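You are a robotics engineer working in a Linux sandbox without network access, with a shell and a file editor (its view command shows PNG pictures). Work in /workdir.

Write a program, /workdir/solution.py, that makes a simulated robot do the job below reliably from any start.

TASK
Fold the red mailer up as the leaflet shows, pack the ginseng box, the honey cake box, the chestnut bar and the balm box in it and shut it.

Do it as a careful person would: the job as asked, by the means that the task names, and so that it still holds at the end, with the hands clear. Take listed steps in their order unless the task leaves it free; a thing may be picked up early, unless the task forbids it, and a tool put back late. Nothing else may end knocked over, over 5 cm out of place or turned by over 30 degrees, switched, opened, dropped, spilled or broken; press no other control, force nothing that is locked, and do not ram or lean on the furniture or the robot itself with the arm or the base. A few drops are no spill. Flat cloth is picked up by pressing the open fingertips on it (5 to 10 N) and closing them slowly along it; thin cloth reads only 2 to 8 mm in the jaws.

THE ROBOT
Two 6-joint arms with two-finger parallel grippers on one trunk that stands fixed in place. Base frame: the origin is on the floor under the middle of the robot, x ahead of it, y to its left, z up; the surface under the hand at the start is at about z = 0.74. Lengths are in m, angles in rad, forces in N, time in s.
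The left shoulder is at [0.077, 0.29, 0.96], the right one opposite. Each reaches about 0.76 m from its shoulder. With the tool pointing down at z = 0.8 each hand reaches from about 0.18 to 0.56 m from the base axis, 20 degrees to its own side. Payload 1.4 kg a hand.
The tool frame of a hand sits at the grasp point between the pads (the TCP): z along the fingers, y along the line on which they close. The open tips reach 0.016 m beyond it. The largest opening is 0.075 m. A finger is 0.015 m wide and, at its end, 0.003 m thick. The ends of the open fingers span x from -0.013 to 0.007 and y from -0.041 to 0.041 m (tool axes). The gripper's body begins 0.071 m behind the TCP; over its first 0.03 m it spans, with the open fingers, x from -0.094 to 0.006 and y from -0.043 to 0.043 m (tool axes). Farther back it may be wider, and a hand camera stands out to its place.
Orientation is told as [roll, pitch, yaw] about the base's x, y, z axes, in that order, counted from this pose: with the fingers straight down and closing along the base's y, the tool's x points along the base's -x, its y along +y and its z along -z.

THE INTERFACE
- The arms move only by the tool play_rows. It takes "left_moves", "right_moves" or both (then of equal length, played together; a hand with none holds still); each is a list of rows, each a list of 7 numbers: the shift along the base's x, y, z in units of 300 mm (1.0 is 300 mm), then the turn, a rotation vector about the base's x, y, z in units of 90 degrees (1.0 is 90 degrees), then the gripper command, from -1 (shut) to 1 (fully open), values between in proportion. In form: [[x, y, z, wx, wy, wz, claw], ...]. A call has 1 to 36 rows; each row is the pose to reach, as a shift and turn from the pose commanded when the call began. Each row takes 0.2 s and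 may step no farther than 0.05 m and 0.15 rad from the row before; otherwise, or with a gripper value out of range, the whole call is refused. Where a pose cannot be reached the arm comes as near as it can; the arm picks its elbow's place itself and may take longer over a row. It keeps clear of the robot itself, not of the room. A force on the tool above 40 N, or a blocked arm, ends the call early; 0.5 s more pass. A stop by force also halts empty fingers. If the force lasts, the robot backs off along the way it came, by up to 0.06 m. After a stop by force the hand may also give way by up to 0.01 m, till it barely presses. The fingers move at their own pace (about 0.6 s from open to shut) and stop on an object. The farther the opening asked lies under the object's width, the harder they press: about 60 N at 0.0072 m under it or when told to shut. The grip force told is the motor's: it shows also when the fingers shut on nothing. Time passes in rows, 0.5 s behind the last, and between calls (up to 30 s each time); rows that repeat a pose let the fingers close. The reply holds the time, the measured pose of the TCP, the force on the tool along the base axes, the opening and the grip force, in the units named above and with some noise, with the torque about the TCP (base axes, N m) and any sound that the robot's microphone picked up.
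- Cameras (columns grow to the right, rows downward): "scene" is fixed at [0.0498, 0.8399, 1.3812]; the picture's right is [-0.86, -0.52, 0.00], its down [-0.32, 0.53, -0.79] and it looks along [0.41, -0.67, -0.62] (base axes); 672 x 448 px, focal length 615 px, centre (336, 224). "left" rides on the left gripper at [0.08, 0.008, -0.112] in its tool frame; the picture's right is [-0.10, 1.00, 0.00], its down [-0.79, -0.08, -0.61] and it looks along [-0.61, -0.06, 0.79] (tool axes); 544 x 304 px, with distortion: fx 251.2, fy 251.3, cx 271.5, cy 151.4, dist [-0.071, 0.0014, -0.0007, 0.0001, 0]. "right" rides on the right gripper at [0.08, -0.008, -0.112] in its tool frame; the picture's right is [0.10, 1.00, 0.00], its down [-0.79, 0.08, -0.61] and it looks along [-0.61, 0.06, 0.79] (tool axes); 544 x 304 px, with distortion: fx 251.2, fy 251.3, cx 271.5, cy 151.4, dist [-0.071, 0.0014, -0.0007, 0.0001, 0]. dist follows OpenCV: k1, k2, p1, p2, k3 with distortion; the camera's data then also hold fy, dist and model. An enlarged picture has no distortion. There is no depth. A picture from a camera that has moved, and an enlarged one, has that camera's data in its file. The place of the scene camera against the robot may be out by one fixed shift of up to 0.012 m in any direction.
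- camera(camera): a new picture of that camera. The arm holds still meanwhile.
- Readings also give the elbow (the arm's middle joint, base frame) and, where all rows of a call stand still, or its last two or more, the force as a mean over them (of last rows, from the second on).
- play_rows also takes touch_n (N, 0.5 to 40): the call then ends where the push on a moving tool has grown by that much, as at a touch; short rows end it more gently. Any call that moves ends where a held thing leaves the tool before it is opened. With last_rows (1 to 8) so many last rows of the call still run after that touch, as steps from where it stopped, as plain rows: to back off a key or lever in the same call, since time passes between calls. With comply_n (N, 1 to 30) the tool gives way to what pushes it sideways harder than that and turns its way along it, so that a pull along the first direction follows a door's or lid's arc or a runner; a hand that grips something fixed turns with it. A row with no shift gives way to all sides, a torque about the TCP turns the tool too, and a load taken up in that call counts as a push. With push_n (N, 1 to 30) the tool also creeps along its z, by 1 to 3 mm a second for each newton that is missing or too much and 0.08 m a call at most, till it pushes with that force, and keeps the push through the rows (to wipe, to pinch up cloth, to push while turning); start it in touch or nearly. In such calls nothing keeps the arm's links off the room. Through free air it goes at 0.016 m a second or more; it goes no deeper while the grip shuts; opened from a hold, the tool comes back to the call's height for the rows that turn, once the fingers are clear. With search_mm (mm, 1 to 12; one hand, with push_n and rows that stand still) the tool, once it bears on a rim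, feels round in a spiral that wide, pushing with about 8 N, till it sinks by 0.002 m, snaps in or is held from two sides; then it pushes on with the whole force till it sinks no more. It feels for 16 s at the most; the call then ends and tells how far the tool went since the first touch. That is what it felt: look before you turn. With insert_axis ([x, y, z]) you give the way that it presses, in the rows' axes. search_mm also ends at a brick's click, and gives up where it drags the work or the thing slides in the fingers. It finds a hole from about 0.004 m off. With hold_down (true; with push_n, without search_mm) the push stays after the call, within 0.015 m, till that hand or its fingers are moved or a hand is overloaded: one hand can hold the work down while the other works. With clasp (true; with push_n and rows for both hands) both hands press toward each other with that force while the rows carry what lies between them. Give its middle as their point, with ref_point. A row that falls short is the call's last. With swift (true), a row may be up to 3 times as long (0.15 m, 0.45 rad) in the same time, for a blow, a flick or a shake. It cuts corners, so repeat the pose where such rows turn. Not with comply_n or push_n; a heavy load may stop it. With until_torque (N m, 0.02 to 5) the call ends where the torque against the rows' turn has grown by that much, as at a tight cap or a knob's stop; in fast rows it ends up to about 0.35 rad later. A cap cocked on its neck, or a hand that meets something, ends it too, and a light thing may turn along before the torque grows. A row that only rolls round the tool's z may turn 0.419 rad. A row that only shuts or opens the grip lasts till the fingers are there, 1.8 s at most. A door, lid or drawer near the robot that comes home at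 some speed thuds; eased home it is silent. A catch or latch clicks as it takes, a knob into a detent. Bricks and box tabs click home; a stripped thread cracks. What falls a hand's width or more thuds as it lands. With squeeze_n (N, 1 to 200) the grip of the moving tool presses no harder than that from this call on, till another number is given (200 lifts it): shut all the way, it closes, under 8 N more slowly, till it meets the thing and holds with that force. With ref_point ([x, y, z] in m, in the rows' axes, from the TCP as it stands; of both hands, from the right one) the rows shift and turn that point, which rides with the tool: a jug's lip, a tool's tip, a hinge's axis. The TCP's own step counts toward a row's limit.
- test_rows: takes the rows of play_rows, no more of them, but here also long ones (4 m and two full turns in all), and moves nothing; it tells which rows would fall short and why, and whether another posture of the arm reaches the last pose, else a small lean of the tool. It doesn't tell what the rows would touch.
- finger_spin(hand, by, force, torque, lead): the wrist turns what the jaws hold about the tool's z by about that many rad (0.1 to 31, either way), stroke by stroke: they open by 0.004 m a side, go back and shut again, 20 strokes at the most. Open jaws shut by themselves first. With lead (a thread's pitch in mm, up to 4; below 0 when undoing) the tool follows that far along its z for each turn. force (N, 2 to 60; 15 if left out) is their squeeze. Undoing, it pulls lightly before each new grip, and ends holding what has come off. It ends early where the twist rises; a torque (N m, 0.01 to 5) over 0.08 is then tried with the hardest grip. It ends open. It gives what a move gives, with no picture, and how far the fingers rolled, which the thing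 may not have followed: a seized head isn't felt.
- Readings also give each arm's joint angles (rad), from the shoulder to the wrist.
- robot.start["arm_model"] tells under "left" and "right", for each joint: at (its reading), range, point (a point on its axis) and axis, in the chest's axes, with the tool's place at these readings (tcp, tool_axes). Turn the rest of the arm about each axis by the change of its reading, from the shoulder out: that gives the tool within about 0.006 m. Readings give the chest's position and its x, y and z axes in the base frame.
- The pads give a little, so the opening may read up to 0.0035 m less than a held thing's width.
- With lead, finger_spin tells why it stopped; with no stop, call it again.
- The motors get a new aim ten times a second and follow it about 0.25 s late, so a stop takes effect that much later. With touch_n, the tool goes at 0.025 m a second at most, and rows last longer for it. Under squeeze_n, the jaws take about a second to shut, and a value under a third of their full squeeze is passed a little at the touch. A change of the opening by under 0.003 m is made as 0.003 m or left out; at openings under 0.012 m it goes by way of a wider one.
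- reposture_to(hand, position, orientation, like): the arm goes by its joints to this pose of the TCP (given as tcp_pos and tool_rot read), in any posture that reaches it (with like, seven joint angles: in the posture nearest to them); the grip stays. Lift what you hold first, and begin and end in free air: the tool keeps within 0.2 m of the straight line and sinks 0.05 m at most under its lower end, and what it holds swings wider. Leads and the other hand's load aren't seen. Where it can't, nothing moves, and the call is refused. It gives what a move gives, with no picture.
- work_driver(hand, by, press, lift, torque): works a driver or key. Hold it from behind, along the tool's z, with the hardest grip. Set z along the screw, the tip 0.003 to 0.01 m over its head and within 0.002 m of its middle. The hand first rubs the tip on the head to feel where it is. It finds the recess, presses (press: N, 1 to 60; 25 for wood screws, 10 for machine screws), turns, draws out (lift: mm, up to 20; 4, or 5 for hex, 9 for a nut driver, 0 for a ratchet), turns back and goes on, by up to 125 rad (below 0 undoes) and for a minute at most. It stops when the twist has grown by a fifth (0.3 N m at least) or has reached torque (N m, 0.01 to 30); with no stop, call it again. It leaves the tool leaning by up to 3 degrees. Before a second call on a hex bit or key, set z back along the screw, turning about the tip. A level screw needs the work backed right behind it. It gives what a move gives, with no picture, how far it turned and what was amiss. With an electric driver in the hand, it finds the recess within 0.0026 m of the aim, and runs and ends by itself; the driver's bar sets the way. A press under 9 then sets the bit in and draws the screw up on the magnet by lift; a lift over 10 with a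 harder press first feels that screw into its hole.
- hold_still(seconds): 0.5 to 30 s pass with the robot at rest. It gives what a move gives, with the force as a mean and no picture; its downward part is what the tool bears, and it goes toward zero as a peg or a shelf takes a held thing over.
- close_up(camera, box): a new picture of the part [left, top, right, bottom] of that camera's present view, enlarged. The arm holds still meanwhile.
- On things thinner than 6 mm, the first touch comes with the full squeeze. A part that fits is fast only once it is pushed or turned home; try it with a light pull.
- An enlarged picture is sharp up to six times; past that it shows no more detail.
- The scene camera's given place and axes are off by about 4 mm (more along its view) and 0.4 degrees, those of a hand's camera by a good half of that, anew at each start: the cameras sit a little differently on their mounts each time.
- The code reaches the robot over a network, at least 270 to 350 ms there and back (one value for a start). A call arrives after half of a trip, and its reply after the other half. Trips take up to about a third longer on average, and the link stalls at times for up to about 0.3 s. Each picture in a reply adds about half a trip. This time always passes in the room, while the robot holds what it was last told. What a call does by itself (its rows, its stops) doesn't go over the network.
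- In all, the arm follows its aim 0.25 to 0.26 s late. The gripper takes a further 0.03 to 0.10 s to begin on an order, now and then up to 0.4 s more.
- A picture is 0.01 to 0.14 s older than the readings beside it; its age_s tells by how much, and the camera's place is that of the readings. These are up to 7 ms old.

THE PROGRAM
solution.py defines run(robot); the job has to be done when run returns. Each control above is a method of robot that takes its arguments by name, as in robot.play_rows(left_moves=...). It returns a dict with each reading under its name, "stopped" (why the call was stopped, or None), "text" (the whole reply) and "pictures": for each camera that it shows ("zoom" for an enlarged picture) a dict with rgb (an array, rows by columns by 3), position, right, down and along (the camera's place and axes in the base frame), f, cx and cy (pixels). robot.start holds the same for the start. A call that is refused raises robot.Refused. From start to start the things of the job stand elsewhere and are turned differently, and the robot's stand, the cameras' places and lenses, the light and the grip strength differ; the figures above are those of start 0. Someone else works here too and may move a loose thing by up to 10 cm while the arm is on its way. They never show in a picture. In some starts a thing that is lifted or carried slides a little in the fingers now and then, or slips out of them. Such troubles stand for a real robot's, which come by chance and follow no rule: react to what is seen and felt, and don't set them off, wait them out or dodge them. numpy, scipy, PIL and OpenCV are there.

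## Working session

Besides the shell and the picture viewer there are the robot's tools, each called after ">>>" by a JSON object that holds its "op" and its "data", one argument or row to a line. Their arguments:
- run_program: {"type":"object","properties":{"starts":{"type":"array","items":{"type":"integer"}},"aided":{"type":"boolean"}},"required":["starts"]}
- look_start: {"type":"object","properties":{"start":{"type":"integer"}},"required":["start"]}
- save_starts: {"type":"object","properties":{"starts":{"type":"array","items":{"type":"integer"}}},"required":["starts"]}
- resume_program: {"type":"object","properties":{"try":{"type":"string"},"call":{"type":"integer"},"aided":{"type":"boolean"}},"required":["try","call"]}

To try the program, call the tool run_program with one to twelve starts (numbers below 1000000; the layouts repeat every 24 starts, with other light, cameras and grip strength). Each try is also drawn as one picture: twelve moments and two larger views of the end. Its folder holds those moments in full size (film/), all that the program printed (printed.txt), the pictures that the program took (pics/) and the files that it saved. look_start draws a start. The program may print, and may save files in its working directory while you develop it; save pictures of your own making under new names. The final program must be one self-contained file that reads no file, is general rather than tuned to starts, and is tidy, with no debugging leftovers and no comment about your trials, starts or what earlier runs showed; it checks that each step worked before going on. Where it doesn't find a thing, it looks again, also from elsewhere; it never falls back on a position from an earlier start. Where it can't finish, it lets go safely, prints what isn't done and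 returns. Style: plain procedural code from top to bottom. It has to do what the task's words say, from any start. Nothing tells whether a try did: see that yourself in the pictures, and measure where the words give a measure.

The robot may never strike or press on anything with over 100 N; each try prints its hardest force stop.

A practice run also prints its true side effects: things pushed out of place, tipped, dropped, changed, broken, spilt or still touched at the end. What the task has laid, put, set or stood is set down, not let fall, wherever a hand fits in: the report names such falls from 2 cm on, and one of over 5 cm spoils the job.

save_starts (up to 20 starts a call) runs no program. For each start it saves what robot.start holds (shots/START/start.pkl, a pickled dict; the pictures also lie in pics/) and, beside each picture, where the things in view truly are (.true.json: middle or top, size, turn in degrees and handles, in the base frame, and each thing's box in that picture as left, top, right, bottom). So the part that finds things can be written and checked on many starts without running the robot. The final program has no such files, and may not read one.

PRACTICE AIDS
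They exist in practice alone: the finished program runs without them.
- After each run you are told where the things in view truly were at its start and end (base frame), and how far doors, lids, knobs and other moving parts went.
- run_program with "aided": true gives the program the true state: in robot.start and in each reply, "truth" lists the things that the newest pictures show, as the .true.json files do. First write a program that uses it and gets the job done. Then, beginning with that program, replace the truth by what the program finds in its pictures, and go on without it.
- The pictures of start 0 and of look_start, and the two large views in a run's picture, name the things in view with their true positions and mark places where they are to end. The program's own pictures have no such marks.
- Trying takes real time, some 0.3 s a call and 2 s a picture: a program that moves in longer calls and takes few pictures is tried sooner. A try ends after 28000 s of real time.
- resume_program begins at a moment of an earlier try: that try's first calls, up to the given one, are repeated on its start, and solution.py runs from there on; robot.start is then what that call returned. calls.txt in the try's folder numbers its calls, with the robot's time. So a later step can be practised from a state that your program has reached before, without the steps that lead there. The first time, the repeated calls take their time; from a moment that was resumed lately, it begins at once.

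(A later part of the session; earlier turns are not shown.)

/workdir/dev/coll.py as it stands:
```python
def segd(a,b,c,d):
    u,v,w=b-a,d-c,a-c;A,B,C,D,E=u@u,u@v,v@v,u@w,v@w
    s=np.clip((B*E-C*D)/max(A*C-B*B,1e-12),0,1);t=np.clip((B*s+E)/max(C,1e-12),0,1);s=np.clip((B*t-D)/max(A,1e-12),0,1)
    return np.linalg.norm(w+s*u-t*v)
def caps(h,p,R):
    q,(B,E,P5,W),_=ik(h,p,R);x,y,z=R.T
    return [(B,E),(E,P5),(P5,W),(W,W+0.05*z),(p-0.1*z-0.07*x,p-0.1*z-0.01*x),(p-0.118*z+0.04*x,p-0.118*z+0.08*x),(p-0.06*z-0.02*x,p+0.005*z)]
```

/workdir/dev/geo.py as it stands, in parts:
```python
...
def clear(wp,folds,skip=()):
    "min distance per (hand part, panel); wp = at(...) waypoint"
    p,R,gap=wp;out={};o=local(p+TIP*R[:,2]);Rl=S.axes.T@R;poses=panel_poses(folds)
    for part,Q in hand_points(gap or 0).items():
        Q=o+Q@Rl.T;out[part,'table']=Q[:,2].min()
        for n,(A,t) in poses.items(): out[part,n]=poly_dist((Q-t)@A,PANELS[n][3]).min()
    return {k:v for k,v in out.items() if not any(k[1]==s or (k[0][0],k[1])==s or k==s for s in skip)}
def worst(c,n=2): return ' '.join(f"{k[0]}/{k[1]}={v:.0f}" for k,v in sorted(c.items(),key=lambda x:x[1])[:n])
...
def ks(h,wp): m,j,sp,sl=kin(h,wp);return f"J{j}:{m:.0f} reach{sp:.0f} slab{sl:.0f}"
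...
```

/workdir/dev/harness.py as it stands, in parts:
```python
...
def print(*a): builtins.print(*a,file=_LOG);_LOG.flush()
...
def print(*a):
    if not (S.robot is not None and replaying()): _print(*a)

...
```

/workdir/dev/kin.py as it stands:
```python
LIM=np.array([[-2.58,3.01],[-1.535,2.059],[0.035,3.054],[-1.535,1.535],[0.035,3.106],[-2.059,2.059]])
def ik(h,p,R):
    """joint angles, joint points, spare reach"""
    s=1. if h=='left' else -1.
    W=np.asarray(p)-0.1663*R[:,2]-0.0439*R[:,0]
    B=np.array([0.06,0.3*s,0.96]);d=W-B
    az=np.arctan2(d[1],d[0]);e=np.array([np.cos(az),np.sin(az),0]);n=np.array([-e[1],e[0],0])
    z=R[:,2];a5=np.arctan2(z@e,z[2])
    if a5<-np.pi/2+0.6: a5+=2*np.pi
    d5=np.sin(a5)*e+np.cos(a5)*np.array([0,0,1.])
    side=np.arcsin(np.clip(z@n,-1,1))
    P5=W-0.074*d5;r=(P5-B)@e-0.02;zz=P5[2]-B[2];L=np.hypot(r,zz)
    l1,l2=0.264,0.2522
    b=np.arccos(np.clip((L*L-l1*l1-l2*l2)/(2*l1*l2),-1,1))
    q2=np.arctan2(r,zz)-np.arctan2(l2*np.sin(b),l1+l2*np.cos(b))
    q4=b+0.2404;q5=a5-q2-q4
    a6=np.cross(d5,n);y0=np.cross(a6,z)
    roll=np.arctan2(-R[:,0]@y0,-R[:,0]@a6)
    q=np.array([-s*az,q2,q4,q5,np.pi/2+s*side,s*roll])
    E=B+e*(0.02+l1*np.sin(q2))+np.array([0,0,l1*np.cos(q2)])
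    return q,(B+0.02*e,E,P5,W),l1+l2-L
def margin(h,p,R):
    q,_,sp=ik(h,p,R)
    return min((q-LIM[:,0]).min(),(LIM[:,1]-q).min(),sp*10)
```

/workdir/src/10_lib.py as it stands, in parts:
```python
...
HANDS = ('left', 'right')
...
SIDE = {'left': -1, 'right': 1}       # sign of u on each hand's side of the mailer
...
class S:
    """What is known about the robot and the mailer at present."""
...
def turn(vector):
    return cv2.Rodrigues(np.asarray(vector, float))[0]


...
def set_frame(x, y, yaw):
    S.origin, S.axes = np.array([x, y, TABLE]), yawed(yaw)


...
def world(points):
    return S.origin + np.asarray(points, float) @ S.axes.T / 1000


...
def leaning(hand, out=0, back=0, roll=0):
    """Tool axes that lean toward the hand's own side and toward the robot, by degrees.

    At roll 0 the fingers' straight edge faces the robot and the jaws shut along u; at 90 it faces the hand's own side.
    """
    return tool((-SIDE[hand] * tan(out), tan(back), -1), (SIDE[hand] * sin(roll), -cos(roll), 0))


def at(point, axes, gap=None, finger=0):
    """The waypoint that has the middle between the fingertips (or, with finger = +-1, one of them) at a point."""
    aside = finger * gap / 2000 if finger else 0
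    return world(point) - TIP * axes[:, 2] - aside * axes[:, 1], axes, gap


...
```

>>> {"op": "run_program", "data": {
  "starts": [9,13,37],
  "aided": true
}}

```text
start 9: the program ran to its end; ended at 363 s after 152 calls; force stops 0; side effects: none; picture: runs/045_start9/film.png
truly, at the start (base frame, m): red mailer middle [0.415, -0.005, 0.741], turned -101.0 degrees; ginseng box middle [0.297, 0.29, 0.749], turned 129.0 degrees; red mailer inside top [0.419, -0.006, 0.743], turned -101.0 degrees; honey cake box middle [0.5, 0.316, 0.749], turned 163.0 degrees; chestnut bar middle [0.397, -0.38, 0.748], turned -159.0 degrees; balm box middle [0.519, -0.28, 0.749], turned -86.0 degrees; red mailer left front ear middle [0.345, 0.145, 0.741], turned to -0.0 degrees (shut 90.0, open 0.0); red mailer left wall top middle [0.448, 0.166, 0.741], turned to 0.0 degrees (shut 90.0, open 0.0); red mailer left outer wall middle [0.441, 0.132, 0.741], turned to 0.0 degrees (shut 90.0, open 0.0); red mailer left inner wall middle [0.454, 0.2, 0.741], turned to 0.0 degrees (shut 90.0, open 0.0); red mailer right front ear middle [0.295, -0.12, 0.741], turned to -0.0 degrees (shut 90.0, open 0.0); red mailer right wall top middle [0.382, -0.177, 0.741], turned to 0.0 degrees (shut 90.0, open 0.0); red mailer right outer wall middle [0.389, -0.143, 0.741], turned to 0.0 degrees (shut 90.0, open 0.0); red mailer right inner wall middle [0.376, -0.211, 0.741], turned to 0.0 degrees (shut 90.0, open 0.0); red mailer front wall middle [0.319, 0.013, 0.741], turned to 0.0 degrees (shut 90.0, open 0.0); red mailer left back ear middle [0.535, 0.109, 0.741], turned to 0.0 degrees (shut 90.0, open 0.0)
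truly, at the end (base frame, m): red mailer middle [0.38, 0.003, 0.741], turned -86.0 degrees; ginseng box middle [0.296, 0.292, 0.749], turned 129.0 degrees; red mailer inside top [0.384, 0.003, 0.743], turned -86.0 degrees; honey cake box middle [0.5, 0.316, 0.749], turned 163.0 degrees; chestnut bar middle [0.397, -0.38, 0.748], turned -159.0 degrees; balm box middle [0.519, -0.28, 0.749], turned -86.0 degrees; red mailer right front ear middle [0.343, -0.103, 0.778], turned to 92.6 degrees (shut 90.0, open 0.0); red mailer left front ear middle [0.329, 0.105, 0.778], turned to 88.8 degrees (shut 90.0, open 0.0); red mailer left back ear middle [0.425, 0.111, 0.781], turned to 89.8 degrees (shut 90.0, open 0.0); red mailer right outer wall middle [0.39, -0.137, 0.742], turned to 0.1 degrees (shut 90.0, open 0.0); red mailer right wall top middle [0.392, -0.172, 0.742], turned to -0.0 degrees (shut 90.0, open 0.0); red mailer front wall middle [0.307, -0.002, 0.772], turned to 76.3 degrees (shut 90.0, open 0.0); red mailer right inner wall middle [0.394, -0.206, 0.742], turned to -0.0 degrees (shut 90.0, open 0.0); red mailer lid middle [0.5, 0.011, 0.858], turned to 0.0 degrees (shut 90.0, open 0.0); red mailer back wall middle [0.46, 0.008, 0.77], turned to 65.5 degrees (shut 90.0, open 0.0); red mailer left lid wing middle [0.492, 0.131, 0.859], turned to 0.2 degrees (shut 90.0, open 0.0)
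truly, parts that move: red mailer left front ear turns from 90 (shut) to 0 (open) degrees: -0 at the start, -9.3 to 149.7 on the way, 88.8 at the end; red mailer left wall top turns from 90 (shut) to 0 (open) degrees: 0 at the start, 0 to 1.3 on the way, 0.7 at the end; red mailer left outer wall turns from 90 (shut) to 0 (open) degrees: 0 at the start, -0.1 to 2 on the way, 0.1 at the end; red mailer left inner wall turns from 90 (shut) to 0 (open) degrees: 0 at the start, 0 to 0.8 on the way, 0.7 at the end; red mailer right front ear turns from 90 (shut) to 0 (open) degrees: -0 at the start, -9.3 to 155.4 on the way, 92.6 at the end; red mailer right wall top turns from 90 (shut) to 0 (open) degrees: 0 at the start, 0 to 0 on the way, -0 at the end; red mailer right outer wall turns from 90 (shut) to 0 (open) degrees: 0 at the start, 0 to 0.9 on the way, 0.1 at the end; red mailer right inner wall turns from 90 (shut) to 0 (open) degrees: 0 at the start, 0 to 0 on the way, -0 at the end

start 13: the program ran to its end; ended at 148 s after 64 calls; force stops 0; side effects: new year box back is still touched; picture: runs/045_start13/film.png
truly, at the start (base frame, m): red mailer middle [0.409, -0.024, 0.741], turned -96.0 degrees; ginseng box middle [0.357, 0.38, 0.749], turned 17.0 degrees; red mailer inside top [0.412, -0.024, 0.743], turned -96.0 degrees; honey cake box middle [0.482, 0.359, 0.749], turned -44.0 degrees; chestnut bar middle [0.397, -0.418, 0.748], turned -82.0 degrees; balm box middle [0.484, -0.366, 0.749], turned -136.0 degrees; red mailer left front ear middle [0.326, 0.12, 0.741], turned to -0.0 degrees (shut 90.0, open 0.0); red mailer left outer wall middle [0.423, 0.115, 0.741], turned to 0.0 degrees (shut 90.0, open 0.0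); red mailer front wall middle [0.311, -0.014, 0.741], turned to 0.0 degrees (shut 90.0, open 0.0); red mailer left wall top middle [0.426, 0.15, 0.741], turned to 0.0 degrees (shut 90.0, open 0.0); red mailer right front ear middle [0.299, -0.148, 0.741], turned to -0.0 degrees (shut 90.0, open 0.0); red mailer left inner wall middle [0.43, 0.184, 0.741], turned to 0.0 degrees (shut 90.0, open 0.0); red mailer right outer wall middle [0.394, -0.163, 0.741], turned to 0.0 degrees (shut 90.0, open 0.0); red mailer right wall top middle [0.391, -0.198, 0.741], turned to 0.0 degrees (shut 90.0, open 0.0); red mailer right inner wall middle [0.387, -0.232, 0.741], turned to 0.0 degrees (shut 90.0, open 0.0); red mailer left back ear middle [0.518, 0.1, 0.741], turned to 0.0 degrees (shut 90.0, open 0.0)
truly, at the end (base frame, m): red mailer middle [0.417, -0.018, 0.764], turned -103.0 degrees; ginseng box middle [0.357, 0.38, 0.749], turned 17.0 degrees; red mailer inside top [0.422, -0.019, 0.764], turned -103.0 degrees; honey cake box middle [0.482, 0.359, 0.749], turned -44.0 degrees; chestnut bar middle [0.397, -0.418, 0.748], turned -82.0 degrees; red mailer front wall middle [0.343, -0.001, 0.815], turned to 44.8 degrees (shut 90.0, open 0.0); red mailer back wall middle [0.509, -0.039, 0.742], turned to 19.9 degrees (shut 90.0, open 0.0); red mailer right back ear middle [0.478, -0.17, 0.742], turned to 0.1 degrees (shut 90.0, open 0.0); red mailer right outer wall middle [0.387, -0.155, 0.765], turned to 2.2 degrees (shut 90.0, open 0.0); red mailer left front ear middle [0.373, 0.13, 0.814], turned to -0.5 degrees (shut 90.0, open 0.0); red mailer right wall top middle [0.38, -0.189, 0.766], turned to -0.0 degrees (shut 90.0, open 0.0); red mailer right lid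 wing middle [0.578, -0.178, 0.742], turned to 0.1 degrees (shut 90.0, open 0.0); red mailer lid middle [0.603, -0.06, 0.742], turned to 0.0 degrees (shut 90.0, open 0.0); red mailer right inner wall middle [0.373, -0.222, 0.768], turned to -0.0 degrees (shut 90.0, open 0.0); red mailer left outer wall middle [0.449, 0.119, 0.765], turned to 1.8 degrees (shut 90.0, open 0.0); red mailer right front ear middle [0.314, -0.133, 0.814], turned to 0.5 degrees (shut 90.0, open 0.0)
truly, parts that move: red mailer left front ear turns from 90 (shut) to 0 (open) degrees: -0 at the start, -1.5 to -0 on the way, -0.5 at the end; red mailer left outer wall turns from 90 (shut) to 0 (open) degrees: 0 at the start, 0 to 2 on the way, 1.8 at the end; red mailer front wall turns from 90 (shut) to 0 (open) degrees: 0 at the start, 0 to 83.9 on the way, 44.8 at the end; red mailer left wall top turns from 90 (shut) to 0 (open) degrees: 0 at the start, 0 to 1.3 on the way, 1.2 at the end; red mailer right front ear turns from 90 (shut) to 0 (open) degrees: -0 at the start, -0 to 0.5 on the way, 0.5 at the end; red mailer left inner wall turns from 90 (shut) to 0 (open) degrees: 0 at the start, 0 to 0 on the way, 0 at the end; red mailer right outer wall turns from 90 (shut) to 0 (open) degrees: 0 at the start, 0 to 2.2 on the way, 2.2 at the end; red mailer right wall top turns from 90 (shut) to 0 (open) degrees: 0 at the start, 0 to 0 on the way, -0 at the end

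start 37: the program ran to its end; ended at 146 s after 64 calls; force stops 0; side effects: new year box back is still touched; picture: runs/045_start37/film.png
truly, at the start (base frame, m): red mailer middle [0.409, -0.024, 0.741], turned -96.0 degrees; ginseng box middle [0.357, 0.38, 0.749], turned 17.0 degrees; red mailer inside top [0.412, -0.024, 0.743], turned -96.0 degrees; honey cake box middle [0.482, 0.359, 0.749], turned -44.0 degrees; chestnut bar middle [0.397, -0.418, 0.748], turned -82.0 degrees; balm box middle [0.484, -0.366, 0.749], turned -136.0 degrees; red mailer right front ear middle [0.299, -0.148, 0.741], turned to -0.0 degrees (shut 90.0, open 0.0); red mailer left front ear middle [0.326, 0.12, 0.741], turned to -0.0 degrees (shut 90.0, open 0.0); red mailer right outer wall middle [0.394, -0.163, 0.741], turned to 0.0 degrees (shut 90.0, open 0.0); red mailer right wall top middle [0.391, -0.198, 0.741], turned to 0.0 degrees (shut 90.0, open 0.0); red mailer right inner wall middle [0.387, -0.232, 0.741], turned to 0.0 degrees (shut 90.0, open 0.0); red mailer left outer wall middle [0.423, 0.115, 0.741], turned to 0.0 degrees (shut 90.0, open 0.0); red mailer left wall top middle [0.426, 0.15, 0.741], turned to 0.0 degrees (shut 90.0, open 0.0); red mailer left inner wall middle [0.43, 0.184, 0.741], turned to 0.0 degrees (shut 90.0, open 0.0); red mailer front wall middle [0.311, -0.014, 0.741], turned to 0.0 degrees (shut 90.0, open 0.0); red mailer right back ear middle [0.491, -0.168, 0.741], turned to 0.0 degrees (shut 90.0, open 0.0)
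truly, at the end (base frame, m): red mailer middle [0.419, -0.015, 0.761], turned -104.0 degrees; ginseng box middle [0.357, 0.38, 0.749], turned 17.0 degrees; red mailer inside top [0.423, -0.016, 0.762], turned -104.0 degrees; honey cake box middle [0.482, 0.359, 0.749], turned -44.0 degrees; balm box middle [0.484, -0.366, 0.749], turned -136.0 degrees; red mailer front wall middle [0.343, 0.004, 0.809], turned to 44.4 degrees (shut 90.0, open 0.0); red mailer back wall middle [0.512, -0.038, 0.742], turned to 17.4 degrees (shut 90.0, open 0.0); red mailer right back ear middle [0.477, -0.168, 0.742], turned to 0.1 degrees (shut 90.0, open 0.0); red mailer right outer wall middle [0.386, -0.15, 0.763], turned to 2.2 degrees (shut 90.0, open 0.0); red mailer left front ear middle [0.376, 0.135, 0.808], turned to -1.3 degrees (shut 90.0, open 0.0); red mailer right lid wing middle [0.577, -0.178, 0.742], turned to 0.1 degrees (shut 90.0, open 0.0); red mailer right wall top middle [0.378, -0.184, 0.764], turned to -0.0 degrees (shut 90.0, open 0.0); red mailer lid middle [0.605, -0.061, 0.742], turned to 0.0 degrees (shut 90.0, open 0.0); red mailer right inner wall middle [0.37, -0.218, 0.765], turned to -0.0 degrees (shut 90.0, open 0.0); red mailer left outer wall middle [0.453, 0.121, 0.762], turned to 1.0 degrees (shut 90.0, open 0.0); red mailer left wall top middle [0.462, 0.155, 0.763], turned to 1.1 degrees (shut 90.0, open 0.0)
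truly, parts that move: red mailer right front ear turns from 90 (shut) to 0 (open) degrees: -0 at the start, -0 to 0.5 on the way, 0.5 at the end; red mailer left front ear turns from 90 (shut) to 0 (open) degrees: -0 at the start, -1.6 to -0 on the way, -1.3 at the end; red mailer right outer wall turns from 90 (shut) to 0 (open) degrees: 0 at the start, 0 to 2.2 on the way, 2.2 at the end; red mailer right wall top turns from 90 (shut) to 0 (open) degrees: 0 at the start, 0 to 0 on the way, -0 at the end; red mailer right inner wall turns from 90 (shut) to 0 (open) degrees: 0 at the start, 0 to 0 on the way, -0 at the end; red mailer left outer wall turns from 90 (shut) to 0 (open) degrees: 0 at the start, 0 to 2 on the way, 1 at the end; red mailer left wall top turns from 90 (shut) to 0 (open) degrees: 0 at the start, 0 to 1.3 on the way, 1.1 at the end; red mailer left inner wall turns from 90 (shut) to 0 (open) degrees: 0 at the start, 0 to 0 on the way, 0 at the end
```

```bash
cd /workdir; cat tmp/l.sh; cat runs/045_start9/log.txt | cut -c1-260; echo ======; cat runs/045_start13/log.txt | cut -c1-260; echo =====;  cat runs/045_start37/log.txt | cut -c1-260
```

```text
#!/bin/bash
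# logs of the newest run (or given prefix)
cd /workdir; p=${1:-$(ls runs | tail -1 | cut -c1-3)}
for d in runs/${p}*; do echo "== $d"; cut -c1-190 $d/log.txt | grep -E "${2:-.}"; grep -A8 Traceback $d/printed.txt | tail -8; done
survey [244, 245, 149, 179, 147, 158, 190, 173, 171, 230, 90, 163, 219, 153, 190]
tie [ 0.4 -4.3  0.6] [ 0.2  0.3  0.4  2.3  0.  -2.2] [-0.  -0.1  0.  -1.8  1.7  0.9]
survey #22   |M[0. 0. 1.] 0
pushing #28 r[ 32 116  6] lag[ 12  0 -14] F[-0.4 0.9 7.9]  |M[0. 0. 2.] 0
dragged #29 r[30 97 5] lag[ 14 -23 -14] F[0.5 6.3 9.4]  |M[ -1. -11.   2.] -1
held #31 l[ -52 -133  -1] lag[ 1 0 -6] F[ 1.5 -0.7 18.2] r[ 34 109  1] lag[ 36 -19 -30] F[-1.6 2.9 17.4]  |M[-1. -0.  2.] -1
20 #33 l[ -53 -118  66] lag[13 32 -4] F[-0.6 -6.9 1.3] bw=17 fw=6 |M[-1.  3. 22.] -1 tilt17
down #34 l[ -50 -147  11] lag[ 0 -0 0] F[ 0.4 1.3 -0.4] bw=2 fw=1 |M[-1. -0.  4.] -1 tilt2
scoop #38 l[-47 -91 18] lag[2 8 4] F[-0 -3.7 0.7] o74.9 bw=2 |M[-2. -0.  4.] -1 tilt2
10 #39 l[-46 -87 52] lag[2 8 4] F[ 0.1 -2.1 -0.9] o74.9 bw=11 fw=2 |M[-1.  1. 15.] -1 tilt11
85 #40 l[-47 80 189] lag[-0 5 1] F[-1.4 -2.8 0 ] o74.9 r[ 34 107 -1] lag[ 35 -16 -28] F[-1.4 2.8 22.1] bw=82 fw=4 |M[-1. 57. 67.] -1 tilt82
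48 #42 l[-49 -15 148] lag[ 0 1 -0] F[ 1.2 0.4 -0.2] o74.9 bw=50 fw=2 |M[-1. 23. 53.] -1 tilt50
pinched #43 l[-48 -40 137] lag[-1 -8 -4] F[-0.7 1.5 1.2] o2.5 g54 T-0.17 bw=49 fw=12 |M[ 0. 21. 52.] 0 tilt49
upright #45 l[-55 -55 62] lag[ 5 -11 -2] F[-0.8 -1.2 2 ] o2.5 g54 T0.27 bw=36 fw=79 lfe=-1 low=2 |M[-3. 14. 19.] -1 tilt8
touched #46 l[-58 -66 47] lag[0 0 0] F[ 0.8 -0.2 1.1] o2.5 g54 T0.27 bw=31 fw=84 lfe=-2 low=2 lwt=1 |M[-6.  3.  9.] -1 tilt3
opened #51 l[-53 -61 48] lag[ 7 13 1] F[-2.4 -2.8 -1 ] o12.6 bw=32 fw=81 lfe=-1 lwt=1 |M[-9.  7.  1.] -3
135 #59 l[-50 -5 36] lag[-6 14 -1] F[ 3 -0.9 3.5] o54.7 bw=32 fw=124 lfe=-1 lwt=1 |M[-9.  7.  1.] -3
flat #63 l[-48  3 28] lag[ 6 21 -4] F[-1.4 -2.8 10.2] o54.7 r[66 23 2] lag[ 17  3 -14] F[ 0.7 -0.9 13.1] bw=32 fw=139 lfe=-9 rfe=-9 |M[-9.  7.  1.] -3
front #65 l[-48 -68 100] lag[-2 2 0] F[-0.2 0.1 -0.3] o54.7 bw=32 fw=83 |M[-9.  8.  1.] -3
look #73 err [ 2.2 -0.7  0. ] sd [1.  0.9 0.2] [105, 6, 122] front=81/83 back=33/32
holding #73 l[-153 -46  2] lag[-19  8 -17] F[-1.5 -2.2 21.5] bw=32 fw=83 lwt=1 |M[-0. -2.  2.] -0
under #75 r[ 87 208 22] lag[ -9 -13 -0] F[9 4.1 2.7] bw=33 fw=83 lwt=1 l=-1 rlw=3 |M[-4.  4.  2.] 3
55 #76 r[ 80 166 123] lag[-2 -1 3] F[-0  1.8 -1 ] bw=62 fw=83 low=2 lwt=1 l=3 rlw=3 |M[-4.  6.  5.] 4 tilt2
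85 #77 r[ 80 91 131] lag[-2 -5 3] F[ 1.3 3.2 -0.3] bw=85 fw=83 lwt=1 l=6 rlw=4 |M[-4.  6.  2.] 4
pass2 #78 r[78 12 88] lag[ 0 -4 -1] F[1.2 1.2 2.9] lwt=1 l=6 rlw=1 |M[-4.  6.  2.] 4
hinge #82 r[77 28 55] lag[ 5 -4 -6] F[-1.5 1.6 2.8] lbe=-4 lwt=1 rbe=-4 rlw=1 |M[-4.  6.  2.] 4
pressed #86 l[-154 -46  2] lag[-18  9 -17] F[-1.2 -1.8 21.4] r[83 25 42] lag[ 10 -9 -14] F[-2.3 0.8 6.1] lbe=-23 lwt=1 rbe=-23 rlw=1 |M[-4.  6.  2.] 4
rest2 #88 r[192 110 104] lag[-2 -0 3] F[-0.2 -1.3 0.3] fw=83 lbe=-10 lwt=1 rbe=-10 rlw=1 |M[-3.  3.  2.] 3
walls #90  lbe=-10 lwt=1 rbe=-10 rlw=1 |M[-3.  3.  1.] 3
look #93 err [-0.6  1.8 -0.7] sd [0.8 0.7 0.2] [117, 41, 147] front=82/83 back=87/85
shifted #99  fw=83 rlw=1 |M[-0.  3.  1.] 1
look #107 err [ 1.4  1.8 -0.7] sd [1.4 1.  0.3] [35, 140, 11] front=79/83 back=82/82
behind #108 l[-142  93  21] lag[-3 -2 0] F[ 0 -2.3 0.6] bw=82 fw=83 lbe=-10 lwt=1 rbe=-10 |M[ 2. -1.  1.] 1
120 #109 l[-89 24 20] lag[3 1 1] F[-2 -1.2 -0.3] bw=82 fw=83 lbe=114 lwt=1 rbe=-10 |M[ 2. -1.  1.] 1
ear #112 l[-66 44 19] lag[0 2 2] F[-0.5 -1.5 0.7] bw=79 fw=83 lbe=151 lwt=1 rbe=-10 |M[ 2. -1.  1.] 1
rest #114 l[-133  30  20] lag[0 0 1] F[ 0.4 -1.1 0.5] bw=79 fw=83 lbe=90 lwt=1 |M[ 2. -1.  1.] 1
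behind #115 l[-145 -94  23] lag[ 1 1 -2] F[0.4 0.3 0.2] bw=79 fw=83 lwt=1 rbe=-10 |M[ 2. -1.  1.] 1
120 #116 l[-88 -23 21] lag[ 1 -1 0] F[-2.5 0.3 -0.4] bw=79 fw=81 lbe=90 lfe=116 lwt=1 rbe=-10 |M[ 2. -1.  1.] 1
ear #119 l[-65 -44 22] lag[ 1 -2 -1] F[-2.2 -0.3 0.3] bw=79 fw=76 lbe=90 lfe=150 lwt=1 rbe=-10 |M[ 2. -1.  1.] 1
rest #121 l[-132 -29  20] lag[-1 -1 1] F[-1  0.5 -1 ] bw=79 fw=76 lbe=90 lfe=89 lwt=1 |M[ 2. -1.  1.] 1
look #126 err [ 0.3  0.3 -0.6] sd [1.  1.  0.2] [141, 69, 96] front=75/76 back=79/79 left front ear=90/89 left back ear=86/90
look #133 err [ 0.2  1.1 -0.6] sd [0.6 0.5 0.2] [189, 42, 125] front=75/76 back=79/79
behind #134 r[151 104 39] lag[ -6 -13 -18] F[20.7 7.5 17.2] bw=66 fw=76 lbe=90 lfe=89 rbe=-10 rlw=1 |M[-5.  1.  1.] 3
120 #135 r[86 24 21] lag[0 1 0] F[-0.3 -0.2 0.7] bw=66 fw=76 lbe=90 lfe=89 rbe=-10 |M[-7.  1.  1.] 3
ear #138 r[64 44 22] lag[ 0 -0 -1] F[ 0.3 0.1 -0.5] bw=66 fw=76 lbe=90 lfe=89 rbe=-10 rlw=1 |M[-7.  1.  1.] 3
rest #140 r[134 32 22] lag[-1 -2 -1] F[ 1.3 -0.4 0.9] bw=66 fw=76 lbe=90 lfe=89 rbe=-10 |M[-7.  1.  1.] 3
behind #141 r[143 -93 20] lag[0 0 1] F[-0.1 1.4 -0.5] bw=66 fw=76 lbe=90 lfe=89 |M[-7.  1.  1.] 3
120 #142 r[ 89 -23 21] lag[-2 -2 0] F[1.5 1.1 0.6] bw=66 fw=81 lbe=90 lfe=89 rbe=-10 rfe=112 |M[-7.  1.  1.] 3
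ear #145 r[ 64 -44 20] lag[-0 -3 1] F[0.3 0.4 0 ] bw=66 fw=76 lbe=90 lfe=89 rbe=-10 rfe=155 |M[-7.  1.  1.] 3
rest #147 r[132 -31 22] lag[ 1 1 -1] F[-0.4 0.9 -1.2] bw=66 fw=76 lbe=90 lfe=89 rbe=-10 rfe=93 |M[-7.  1.  1.] 3
look #152 err [ 0.4  0.4 -0.5] sd [0.8 0.9 0.2] [250, 82, 67] front=75/76 back=65/66 right front ear=90/93 right back ear=88/-10
ears #152  bw=66 fw=76 lbe=90 lfe=89 rfe=93 |M[ 0. -0.  1.] 0
======
survey [222, 231, 180, 168, 166, 157, 173, 175, 187, 229, 134, 165, 186, 176, 166]
tie [1.3 0.6 0.4] [-0.1  0.1 -0.1 -4.3  0.6 -0.6] [-0.2 -0.1  0.5 -1.2  1.4 -3.7]
survey #22   |M[0. 0. 1.] 0
pushing #27 r[ 32 113  7] lag[ 7  4 -10] F[ 0.6 -1.8 5.6]  |M[0. 0. 2.] 0
dragged #28 r[30 95 7] lag[ 9 -20 -10] F[0.4 5.1 5.8]  |M[ -2. -12.   2.] -1
held #30 l[ -51 -132  -1] lag[-0 0 -6] F[ 0 -0.5 13.8] r[ 35 106  2] lag[ 34 -15 -29] F[-2.4 2.3 17.7]  |M[-2. -1.  1.] -1
20 #32 l[ -50 -118  65] lag[11 29 -3] F[-1.9 -8.1 1 ] bw=17 fw=6 |M[-2.  3. 22.] -1 tilt17
down #33 l[ -50 -146  10] lag[-0 -1 1] F[ 1 -0.2 -0.5] bw=3 fw=1 |M[-2. -0.  5.] -1 tilt3
scoop #37 l[-45 -91 19] lag[0 6 3] F[-0.8 -1.8 0 ] o74.9 bw=2 fw=1 |M[-3. -0.  4.] -1 tilt2
10 #38 l[-45 -87 51] lag[0 6 5] F[-0.2 -1.2 -2.4] o74.9 bw=11 fw=2 |M[-2.  1. 15.] -1 tilt11
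85 #39 l[-46 79 188] lag[-1 6 2] F[-0.6 -2.1 -0.8] o74.9 r[ 35 104  1] lag[ 33 -13 -28] F[-2.1 1.7 21.3] bw=81 fw=4 |M[-2. 56. 67.] -1 tilt81
48 #41 l[-46 -16 147] lag[-3 2 1] F[-0.1 -0.8 0.2] o74.9 bw=49 fw=2 |M[-2. 23. 52.] -1 tilt49
pinched #42 l[-46 -43 135] lag[-3 -6 -2] F[-0.3 -0  2.4] o2.3 g56 T-0.17 bw=47 fw=14 |M[-1. 20. 51.] 0 tilt48
upright #44 l[-52 -58 62] lag[ 2 -8 -2] F[-0.3 0.6 0.8] o2.3 g56 T0.29 bw=36 fw=80 lfe=-1 low=2 lwt=1 |M[-7. 14. 20.] 3 tilt7
touched #45 l[-54 -66 48] lag[0 0 0] F[ 0.4 -1  1.3] o2.3 g56 T0.25 bw=31 fw=84 lfe=-2 low=2 lwt=1 |M[-11.   5.   9.] 2 tilt3
   !! right hand out of reach, approached as far as the arm can: row 4 (row 4: the arm would meet the other arm; short by 0.005 m and 0.07 rad)
opened #50 l[-48 -56 48] lag[1 7 2] F[ 1.7 -0.4 0.3] o12.5 bw=17 fw=64 lfe=-1 low=1 lwt=1 row=2 |M[-13.  10.  21.] 2 tilt17
135 #58 l[-55 -9 39] lag[14 34 -3] F[ -8.2 -14.1  4 ] o55.4 bw=21 fw=73 lfe=-1 low=1 lwt=1 row=2 |M[-13.  30.  25.] -3 tilt21
flat #62 l[-55 -13 31] lag[ 4 14 -4] F[-2.8 -6.2 6.4] o55.4 r[52 98 4] lag[ 15 -5 -15] F[ 2.6 2.4 10.3] bw=16 fw=77 lfe=-1 low=2 lwt=1 row=2 |M[-13.  29.  20.] -3 tilt16
front #64 l[-49 -67 98] lag[-1 0 2] F[ 1  0.1 -0.6] o55.4 bw=20 fw=45 low=2 row=2 |M[-12.  29.  24.] -3 tilt20
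=====
survey [226, 241, 186, 171, 173, 155, 182, 170, 199, 226, 162, 173, 200, 162, 177]
tie [0.6 0.5 0.5] [ 0.1 -0.1  0.1 -4.2  0.6 -0.4] [-0.1 -0.2  0.5 -1.1  1.4 -3.5]
survey #22   |M[0. 0. 1.] 0
pushing #27 r[ 32 115  7] lag[ 7  3 -10] F[ 0.1 -1.1 6.4]  |M[0. 0. 2.] 0
dragged #28 r[29 93 7] lag[ 9 -17 -10] F[0.1 4.9 5.8]  |M[ -3. -14.   2.] -1
held #30 l[ -50 -133  -0] lag[ 0 0 -6] F[ 1.9 -0.9 15.4] r[ 34 107  3] lag[ 35 -17 -30] F[-2.9 2 16.8]  |M[-3. -2.  2.] -1
20 #32 l[ -50 -118  66] lag[10 30 -3] F[-0.8 -7.7 0.4] bw=17 fw=6 |M[-3.  2. 21.] -1 tilt17
down #33 l[ -51 -147  12] lag[ 0 -1 0] F[ 0.5 0.4 -1 ] bw=2 fw=1 |M[-3. -1.  4.] -1 tilt2
scoop #37 l[-46 -91 21] lag[1 7 2] F[-0 -2.6 0.7] o75.1 bw=2 fw=1 |M[-3. -1.  4.] -1 tilt2
10 #38 l[-46 -88 51] lag[1 7 5] F[-1.7 -1.6 -2.3] o75.1 bw=11 fw=2 |M[-3.  0. 14.] -1 tilt11
85 #39 l[-47 81 189] lag[-1 4 1] F[ 1.6 -1.4 -0.2] o75.1 r[ 34 104  1] lag[ 34 -15 -28] F[-2  2.9 19.9] bw=82 fw=4 |M[-3. 56. 67.] -1 tilt82
48 #41 l[-48 -15 148] lag[-1 0 1] F[ 1.1 1.7 -0.1] o75.1 bw=49 fw=2 |M[-3. 22. 53.] -1 tilt50
pinched #42 l[-47 -41 136] lag[-2 -8 -3] F[ 0.8 1.4 -0.4] o2.6 g56 T0.29 bw=48 fw=13 |M[-2. 20. 52.] 0 tilt49
upright #44 l[-54 -58 62] lag[ 4 -9 -2] F[-0.9 0.5 2.4] o2.6 g56 T0.31 bw=38 fw=79 lfe=-1 low=2 lwt=1 |M[-8. 14. 20.] 3 tilt8
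touched #45 l[-56 -67 48] lag[0 0 0] F[ 0.7 -0.9 0.8] o2.2 g56 T0.26 bw=32 fw=85 lfe=-2 low=2 lwt=1 |M[-11.   4.  10.] 2 tilt3
   !! right hand out of reach, approached as far as the arm can: row 4 (row 4: the arm would meet the other arm; short by 0.006 m and 0.087 rad)
opened #50 l[-49 -57 49] lag[2 8 0] F[-1.1 -2.1 1.3] o12.6 bw=16 fw=65 lfe=-1 row=2 |M[-15.   9.  20.] 1 tilt16
135 #58 l[-55 -11 39] lag[13 34 -4] F[ -7 -11.4  4.8] o55.5 bw=16 fw=78 lfe=-1 low=1 lwt=1 row=2 |M[-16.  29.  20.] -4 tilt16
flat #62 l[-56 -15 27] lag[ 2 14 -2] F[-1 -3.4 2.1] o55.9 r[ 53 101  3] lag[ 12 -4 -12] F[ 0.2 1.6 11.4] bw=11 fw=82 lfe=-1 low=1 lwt=1 row=2 |M[-16.  28.  14.] -4 tilt11
front #64 l[-48 -68 98] lag[-2 1 2] F[-0.3 -0.4 -0.4] o55.5 bw=17 fw=44 lfe=-1 row=2 |M[-15.  29.  21.] -4 tilt17
```

```bash
cd /workdir && sed -n 112,135p src/30_fold.py
```

```text
        return at(point, upright, gap, -1)

    go('left', strained('left', arc(90, 12, grip), (0, 3, 0)), rest=1)
    dbg('opened', 'left')
    follow('left', [arc(92, 30), *[arc(angle, 55) for angle in (98, 106, 114, 122, 129, 135, 135)]], step=12)
    dbg('135', 'left')
    push('left', (0, 3, -13), rounds=3)
    wait(20)
    dbg('flat', *HANDS)
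    lift_off('left', height=12)
    go('left', at((u, -70, 52), upright, 55, -1), at((u, -66.5, 52), upright), at((u, -66.5, 100), upright), step=20)
    dbg('front', 'left')


def raise_back():
    """Turns the lid over like a page, so that the back wall springs back upright."""

    def page(angle, radius, u=78, out=50, behind=8):
        point = (u, 66.5 + radius * cos(angle) + behind * sin(angle), radius * sin(angle) - behind * cos(angle))
        return at(point, leaning('right', out, 0, 0))

    press_on('left', (-165, -25), leaning('left', 20, 0, -55), 20, approach=100)
    lift_off('right', height=60)
    S.folds.update(front=82, back=40)
```

```bash
cd /workdir && cat dev/geo.py; echo ------; cat tmp/t2.py; echo -----; cat dev/mock.py; cat b.sh
```

```text
"""offline clearance checks: exec after src/*.py"""
import glob
for f in sorted(glob.glob('/workdir/src/1*.py')): exec(open(f).read())
exec(open('/workdir/dev/kin.py').read());exec(open('/workdir/dev/coll.py').read())
np.set_printoptions(precision=0,suppress=True,linewidth=200)
def _box(x,y,z,n=5):
    g=np.stack(np.meshgrid(np.linspace(*x,n),np.linspace(*y,n),np.linspace(*z,n)),-1).reshape(-1,3)
    return g
def hand_points(gap):
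    "tool frame, mm, origin at the tips"
    P={}
    for k,sg in (('f+',1),('f-',-1)):
        q=[]
        for d in (0,8,16,24,32,40,48,56,64,72,80,87):
            lo=np.interp(d,(0,46,68,87),(-5.5,-48,-94,-94));th=np.interp(d,(0,27,70,87),(3,6,20,20))
            for x in np.linspace(lo,6,6): q+=[(x,sg*gap/2,-d),(x,sg*min(gap/2+th,max(43,gap/2+3+d*.05)),-d)]
        q=np.array(q);P[k]=q[q[:,2]>-20];P['s'+k[1]]=q[q[:,2]<-20]
    P['body']=_box((-94,6),(-43,43),(-117,-87),8)
    a=np.linspace(0,6.28,16);P['wrist']=np.array([(-44+38*np.cos(t),38*np.sin(t),-z) for t in a for z in np.arange(120,225,12)])
    P['cam']=np.vstack([_box((73,97),(-20,20),(-146,-122),3),_box((0,75),(-12,12),(-140,-120),6)])
    return P
def poly_dist(Q,poly):
    poly=np.array(poly,float);a=poly;b=np.roll(poly,-1,0);e=b-a;d=Q[:,None,:2]-a[None]
    t=np.clip((d*e).sum(2)/(e*e).sum(1),0,1);edge=np.linalg.norm(d-t[...,None]*e,axis=2).min(1)
    cr=e[:,0]*d[...,1]-e[:,1]*d[...,0];inside=(cr>=0).all(1)|(cr<=0).all(1)
    return np.hypot(np.where(inside,0,edge),Q[:,2]-1.5)-1.5
def clear(wp,folds,skip=()):
    "min distance per (hand part, panel); wp = at(...) waypoint"
    p,R,gap=wp;out={};o=local(p+TIP*R[:,2]);Rl=S.axes.T@R;poses=panel_poses(folds)
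    for part,Q in hand_points(gap or 0).items():
        Q=o+Q@Rl.T;out[part,'table']=Q[:,2].min()
        for n,(A,t) in poses.items(): out[part,n]=poly_dist((Q-t)@A,PANELS[n][3]).min()
    return {k:v for k,v in out.items() if not any(k[1]==s or (k[0][0],k[1])==s or k==s for s in skip)}
def worst(c,n=2): return ' '.join(f"{k[0]}/{k[1]}={v:.0f}" for k,v in sorted(c.items(),key=lambda x:x[1])[:n])
def kin(h,wp):
    "joint margin deg, spare reach mm, slab mm"
    q,_,sp=ik(h,wp[0],wp[1]);m=np.minimum(q-LIM[:,0],LIM[:,1]-q);C=caps(h,wp[0],wp[1])
    slab=min((np.hypot(max(P[0]-.161,0),max(P[2]-.876,0))-r)*1e3 for i,r in ((2,.066),(3,.044),(4,.04),(5,.018)) for P in C[i])
    return np.degrees(m.min()),m.argmin()+1,sp*1e3,slab
def arms(l,r):
    A,B=caps('left',*l[:2]),caps('right',*r[:2]);rr=[.06,.075,.072,.046,.04,.018,.012]
    return min((segd(*A[i],*B[j])-rr[i]-rr[j]+(.03 if max(i,j)<2 else 0))*1e3 for i in range(7) for j in range(7))
def ks(h,wp): m,j,sp,sl=kin(h,wp);return f"J{j}:{m:.0f} reach{sp:.0f} slab{sl:.0f}"
def ori(lu,lv,roll):
    "lean (deg) of the hand toward +u, +v; roll: direction of straight edge, 0 = toward robot (-v), 90 = +u"
    return tool((-tan(lu),-tan(lv),-1),(sin(roll),-cos(roll),0))
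def score(h,wp,F,skip,other=None,cap=25):
    m,j,sp,sl=kin(h,wp);c=min(min(v*(3 if k[0][0]=='s' and ('f',k[1]) in skip and v>0 else 1) for k,v in clear(wp,f,skip).items()) for f in (F if isinstance(F,list) else [F]))
    a=99 if other is None else arms(wp,other) if h=='left' else arms(other,wp)
    return min(c,cap,m*1.5,sp,sl,a),c,m,sp,sl,a
def search(h,cases,lus,lvs,rolls,gap=0,n=4,finger=0):
    "cases: (point,folds,skip,other)"
    out=[]
    for lu in lus:
        for lv in lvs:
            for r in rolls:
                R=ori(lu,lv,r)
                if min(kin(h,at(c[0],R,gap,finger))[0] for c in cases)<5: continue
                s=np.array([score(h,at(p,R,gap,finger),F,sk,o) for p,F,sk,o in cases]).min(0);out.append((s[0]-.002*(abs(lu)+abs(lv)),lu,lv,r,s))
    for o in sorted(out,key=lambda x:-x[0])[:n]: print('  lu,lv,roll',o[1:4],'clear,J,reach,slab,arms',o[4][1:])
def path_search(h,cases,grid,lim=(16,16,46),gap=0,finger=0):
    G=np.array(grid);T=[]
    for p,F,sk,o in cases:
        T.append([score(h,at(p,ori(*g),gap,finger),F,sk,o)[0] if kin(h,at(p,ori(*g),gap,finger))[0]>5 else -99 for g in G])
    D=np.abs(G[:,None]-G[None]);ok=(D<=lim).all(2);cost=(D/lim).sum(2)*.3
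    val=np.array(T[0],float);pen=np.zeros(len(G));back=[]
    for t in T[1:]:
        m=np.where(ok,np.minimum(val[None,:],np.array(t)[:,None])-pen[None,:]-cost,-999);j=m.argmax(1);back.append(j)
        val,pen=np.minimum(val[j],t),pen[j]+cost[np.arange(len(G)),j]
    i=(val-pen).argmax();seq=[i]
    for j in back[::-1]: seq.append(j[seq[-1]])
    for c,i,t in zip(cases,seq[::-1],T): wp=at(c[0],ori(*G[i]),gap,finger);print(' ',np.round(c[0]),G[i],round(t[i]),worst(clear(wp,c[1][-1] if isinstance(c[1],list) else c[1],c[2])),ks(h,wp))
import functools
_HP={}
def fast(wp,poses,names,ear=None,lowtip=True):
    "min clearance of the hand to the named panels (+ shaft to table); and of the shaft to the pushed panel"
    p,R,gap=wp;g=round(gap or 0)
    if g not in _HP:
        P=hand_points(g);_HP[g]=np.vstack([P[k] for k in('f+','f-')]),np.vstack([v for k,v in P.items() if k[0]!='f'])
    o=local(p+TIP*R[:,2]);Rl=S.axes.T@R;F,B=[o+Q@Rl.T for Q in _HP[g]];A=np.vstack([F,B]);c=B[:,2].min()-3;e=99
    for ps in poses:
        for n in names:
            Q=((B if lowtip and n in('back','front') else A)-ps[n][1])@ps[n][0];Q=Q[np.abs(Q[:,2])<35]
            if len(Q): c=min(c,poly_dist(Q,PANELS[n][3]).min())
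        if ear:
            Q=(B-ps[ear][1])@ps[ear][0];Q=Q[np.abs(Q[:,2])<35]
            if len(Q): e=min(e,poly_dist(Q,PANELS[ear][3]).min())
    return c,e
def anneal(f,x,sig,n=1500,seed=0):
    rng=np.random.default_rng(seed);x=np.array(x,float);best=f(x)
    for i in range(n):
        y=x+rng.normal(size=x.shape)*sig*(rng.random(x.shape)<.3)*rng.choice([.25,.6,1.5]);v=f(y)
        if v>best: best,x=v,y
    return best,x
------
exec(open('/workdir/dev/geo.py').read())
import sys,time
hand='left';side=-1
K=[-22,0,30,55,80,110,160];A=[-22,-10,0,15,30,43,55,68,80,95,110,135,160]
def pt(angle, radius=44, z=21, behind=7): return (side * (105 + radius * cos(angle) + behind * sin(angle)),(67.5 - radius * sin(angle) + behind * cos(angle)), z)
PS={a:[panel_poses({'front':82,'back':w,'left back ear':max(a,0)}) for w in (80,89)] for a in A}
def f(x,show=False):
    s=[]
    for a in A:
        l=[np.interp(a,K,x[:,i]) for i in range(3)];set_frame(.382,0,-90);wp=at(pt(a),leaning(hand,*l),0)
        c,e=fast(wp,PS[a],('left wing','lid','back','front','left front ear'),'left back ear');m,j,sp,sl=kin(hand,wp)
        ar=arms(wp,at((55,-5,3),leaning('right',20,12,90),0)) if a>100 else 99
        s.append(min(c,e*3+6,m*1.2,sp,sl,ar+10,30))
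        if show: print(a,np.round(l),round(c),round(e),ks(hand,wp),round(ar))
    s=np.array(s);return -np.log(np.exp(-s/3).mean())*3-.004*np.abs(np.diff(x,axis=0)).sum()
init={0:[(60,0,35),(60,-5,35),(62,0,35),(62,10,40),(55,20,60),(45,22,85),(36,28,90)],1:[(60,0,0),(60,0,0),(62,5,0),(62,15,0),(55,25,20),(45,25,60),(36,28,90)]}[int(sys.argv[1])]
t=time.time();b,x=anneal(f,init,np.array([4,5,12]),900);print(b,np.round(x).tolist(),time.time()-t);f(x,True)
-----
"""dry run: python3 dev/mock.py x y yaw  -> reach margins / arm gaps of solution.py per dbg tag"""
import sys,os,numpy as np
os.chdir('/workdir/tmp')
G={};exec(open('/workdir/solution.py').read(),G);K={'np':np};exec(open('/workdir/dev/kin.py').read(),K);exec(open('/workdir/dev/coll.py').read(),K)
from scipy.spatial.transform import Rotation as Rot
DOWN=np.diag([-1.,1,-1])
class Mock:
    mock=1
    class Refused(Exception): pass
    def __init__(s,x,y,yaw):
        s.p={'left':np.array([.31,.2,.97]),'right':np.array([.34,-.2,.95])};s.R={h:DOWN for h in s.p};s.o={h:.075 for h in s.p};s.t=0;s.m=(x,y,yaw);s.w={};s.start=s.rep()
    def rep(s,stop=None):
        r={'t':round(s.t),'stopped':stop,'text':'','truth':[dict(name='red mailer',centre=[*s.m[:2],.741],yaw=s.m[2],tilt=0)]}
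        for h in s.p: r.update({h+'_tcp_pos':s.p[h],h+'_tool_rot':Rot.from_matrix(s.R[h]@DOWN.T).as_euler('xyz'),h+'_ft_force':np.zeros(3),h+'_opening':s.o[h],h+'_torque':np.zeros(3)})
        return r
    def rec(s,k,v,info=''):
        if k not in s.w or v<s.w[k][0]: s.w[k]=(v,info)
    def check(s):
        C={}
        for h in s.p:
            q,_,sp=K['ik'](h,s.p[h],s.R[h]);L=K['LIM'];m=np.minimum(q-L[:,0],L[:,1]-q)
            s.rec(h[0]+'J',np.degrees(m.min()),f'j{m.argmin()+1}');s.rec(h[0]+'reach',sp*1e3);C[h]=K['caps'](h,s.p[h],s.R[h])
            for i,r in ((2,.066),(3,.044),(4,.04),(5,.018)):
                for P in C[h][i]: s.rec('slab',(np.hypot(max(P[0]-.161,0),max(P[2]-.876,0))-r)*1e3,h[0]+str(i))
        r=[.06,.075,.072,.046,.04,.018,.012]
        for i in range(7):
            for j in range(7): s.rec('arms',(K["segd"](*C["left"][i],*C["right"][j])-r[i]-r[j]+(.03 if max(i,j)<2 else 0))*1e3,f'{i}{j}')
    def play_rows(s,touch_n=None,**k):
        b={h:(s.p[h],s.R[h]) for h in s.p};hs=[h for h in s.p if h+'_moves' in k];s.t+=.85
        for i in range(len(k[hs[0]+'_moves'])):
            s.t+=.2
            for h in hs:
                w=np.array(k[h+'_moves'][i]);s.p[h]=b[h][0]+w[:3]*.3;s.R[h]=Rot.from_rotvec(w[3:6]*np.pi/2).as_matrix()@b[h][1];s.o[h]=(w[6]+1)*.0375
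            s.check()
            if touch_n and any((s.p[h]+.016*s.R[h][:,2])[2]<.743 for h in hs): return s.rep('changed by as much')
        return s.rep()
    def hold_still(s,seconds): s.t+=seconds;return s.rep()
def dbg(tag,*h):
    R=G['S'].robot;lim=dict(lJ=4,rJ=4,lreach=6,rreach=6,slab=4,arms=8)
    bad=' '.join(f'{k}={v:.0f}{"("+i+")" if i else ""}' for k,(v,i) in R.w.items() if v<lim[k] or 'all' in sys.argv)
    if bad: print(f'  {tag}: {bad}')
    R.w={}
G['dbg']=dbg;G['print']=lambda *a:None
poses=[(.40,-.04,-105),(.37,-.08,-105),(.42,0,-105)] if len(sys.argv)<4 else [tuple(map(float,sys.argv[1:4]))]
for m in poses:
    print(m);G['S'].origin=None;R=Mock(*m);G['run'](R);dbg('end');print('  time',round(R.t))
#!/bin/bash
# build solution.py from src + harness + experiment, then dry-run it (always!)
cd /workdir; cat src/*.py dev/harness.py dev/which.py "$1" > solution.py; python3 -m py_compile solution.py && python3 dev/mock.py ${2:-0.415} ${3:--0.005} ${4:--101} 2>&1 | tail -${5:-25}
```

```bash
cd /workdir && cat > tmp/t3.py <<'EOF'
exec(open('/workdir/dev/geo.py').read())
set_frame(.376,-.01,-88)
def tilt(wp,deg):
    # turn a waypoint about the back crease, leaning back by deg
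    R=turn(S.axes[:,0]*np.radians(-deg));c=world((0,66.5,0))
    return c+R@(wp[0]-c),R@wp[1],wp[2]
for hand in HANDS:
  side=SIDE[hand]
  for name,pt,lean in (('A',(215,60,70),(60,0,20)),('B',(205,98,34),(60,-4,20)),('B2',(185,98,28),(60,-4,20)),('C',(150,94,22),(60,-4,20)),('C2',(150,94,22),(56,-8,20)),('C3',(152,94,22),(62,0,20)),('C4',(152,94,24),(62,8,20)),('D',(151,75,21),(62,-8,20))):
    out=[]
    for w in (72,80,88):
        wp=tilt(at((side*pt[0],pt[1],pt[2]),leaning(hand,*lean),0),85-w)
        cs=[clear(wp,{'front':80,'back':w+d,hand+' back ear':-11}) for d in (-2,2)]
        c={k:min(x[k] for x in cs) for k in cs[0]}
        c={k:v for k,v in c.items() if not(k[0][0]=='f' and k[1] in('table',hand+' outer',hand+' top',hand+' inner'))}
        out.append(f"w{w} {worst(c,2)} {ks(hand,wp)}")
    print(hand[0],name,' | '.join(out))
EOF
python3 tmp/t3.py
```

```text
l A w72 f+/left back ear=54 f-/left back ear=54 J4:17 reach60 slab197 | w80 f+/left back ear=54 f-/left back ear=54 J4:29 reach90 slab178 | w88 f+/left back ear=54 f-/left back ear=54 J5:28 reach122 slab160
l B w72 body/table=22 s+/table=30 J4:10 reach23 slab231 | w80 f-/left back ear=36 body/table=37 J4:24 reach49 slab217 | w88 f-/left back ear=36 f+/left back ear=38 J5:28 reach77 slab205
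l B2 w72 body/table=16 f-/left back ear=18 J4:17 reach29 slab230 | w80 f-/left back ear=18 f+/left back ear=19 J5:28 reach56 slab218 | w88 f-/left back ear=18 f+/left back ear=19 J5:28 reach84 slab206
l C w72 s-/left back ear=4 f-/left back ear=5 J5:27 reach43 slab226 | w80 s-/left back ear=3 f-/left back ear=5 J5:28 reach69 slab214 | w88 s-/left back ear=3 f-/left back ear=4 J5:28 reach97 slab203
l C2 w72 s-/left back ear=4 f-/left back ear=5 J4:20 reach30 slab234 | w80 s-/left back ear=4 f-/left back ear=5 J5:32 reach57 slab221 | w88 s-/left back ear=4 f-/left back ear=5 J5:32 reach86 slab209
l C3 w72 f-/left back ear=4 s-/left back ear=4 J5:26 reach54 slab220 | w80 f-/left back ear=4 s-/left back ear=4 J5:26 reach79 slab209 | w88 f-/left back ear=4 s-/left back ear=4 J5:26 reach106 slab199
l C4 w72 s-/left back ear=2 f-/left back ear=3 J5:26 reach75 slab212 | w80 s-/left back ear=2 f-/left back ear=3 J5:26 reach101 slab201 | w88 s-/left back ear=2 f-/left back ear=2 J5:26 reach128 slab190
l D w72 f-/left back ear=-1 f+/left back ear=-1 J5:26 reach52 slab211 | w80 f+/left back ear=-1 f-/left back ear=-1 J5:26 reach77 slab199 | w88 f+/left back ear=-1 f-/left back ear=-1 J5:26 reach104 slab189
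r A w72 f+/right back ear=54 f-/right back ear=54 J4:1 reach25 slab220 | w80 f+/right back ear=54 f-/right back ear=54 J4:14 reach54 slab201 | w88 f+/right back ear=54 f-/right back ear=54 J4:26 reach84 slab184
r B w72 body/table=22 s-/table=30 J4:-13 reach-10 slab254 | w80 f+/right back ear=36 body/table=37 J4:5 reach15 slab241 | w88 f+/right back ear=36 f-/right back ear=38 J4:20 reach41 slab228
r B2 w72 body/table=16 f+/right back ear=18 J4:-10 reach-3 slab252 | w80 f+/right back ear=18 f-/right back ear=19 J4:12 reach22 slab239 | w88 f+/right back ear=18 f-/right back ear=19 J4:27 reach49 slab227
r C w72 s+/right back ear=4 f+/right back ear=5 J4:9 reach12 slab245 | w80 s+/right back ear=3 f+/right back ear=5 J4:25 reach37 slab234 | w88 s+/right back ear=3 f+/right back ear=4 J5:28 reach64 slab223
r C2 w72 s+/right back ear=4 f+/right back ear=5 J4:-3 reach1 slab253 | w80 s+/right back ear=4 f+/right back ear=5 J4:19 reach28 slab241 | w88 s+/right back ear=4 f+/right back ear=5 J5:32 reach56 slab228
r C3 w72 f+/right back ear=4 s+/right back ear=4 J4:15 reach21 slab240 | w80 f+/right back ear=4 s+/right back ear=4 J5:27 reach45 slab228 | w88 f+/right back ear=4 s+/right back ear=4 J5:26 reach72 slab218
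r C4 w72 s+/right back ear=2 f+/right back ear=3 J5:27 reach41 slab231 | w80 s+/right back ear=2 f+/right back ear=3 J5:26 reach67 slab220 | w88 s+/right back ear=2 f+/right back ear=2 J5:26 reach93 slab209
r D w72 f+/right back ear=-1 f-/right back ear=-1 J4:8 reach19 slab230 | w80 f-/right back ear=-1 f+/right back ear=-1 J4:23 reach44 slab219 | w88 f+/right back ear=-1 f-/right back ear=-1 J5:27 reach70 slab208
```

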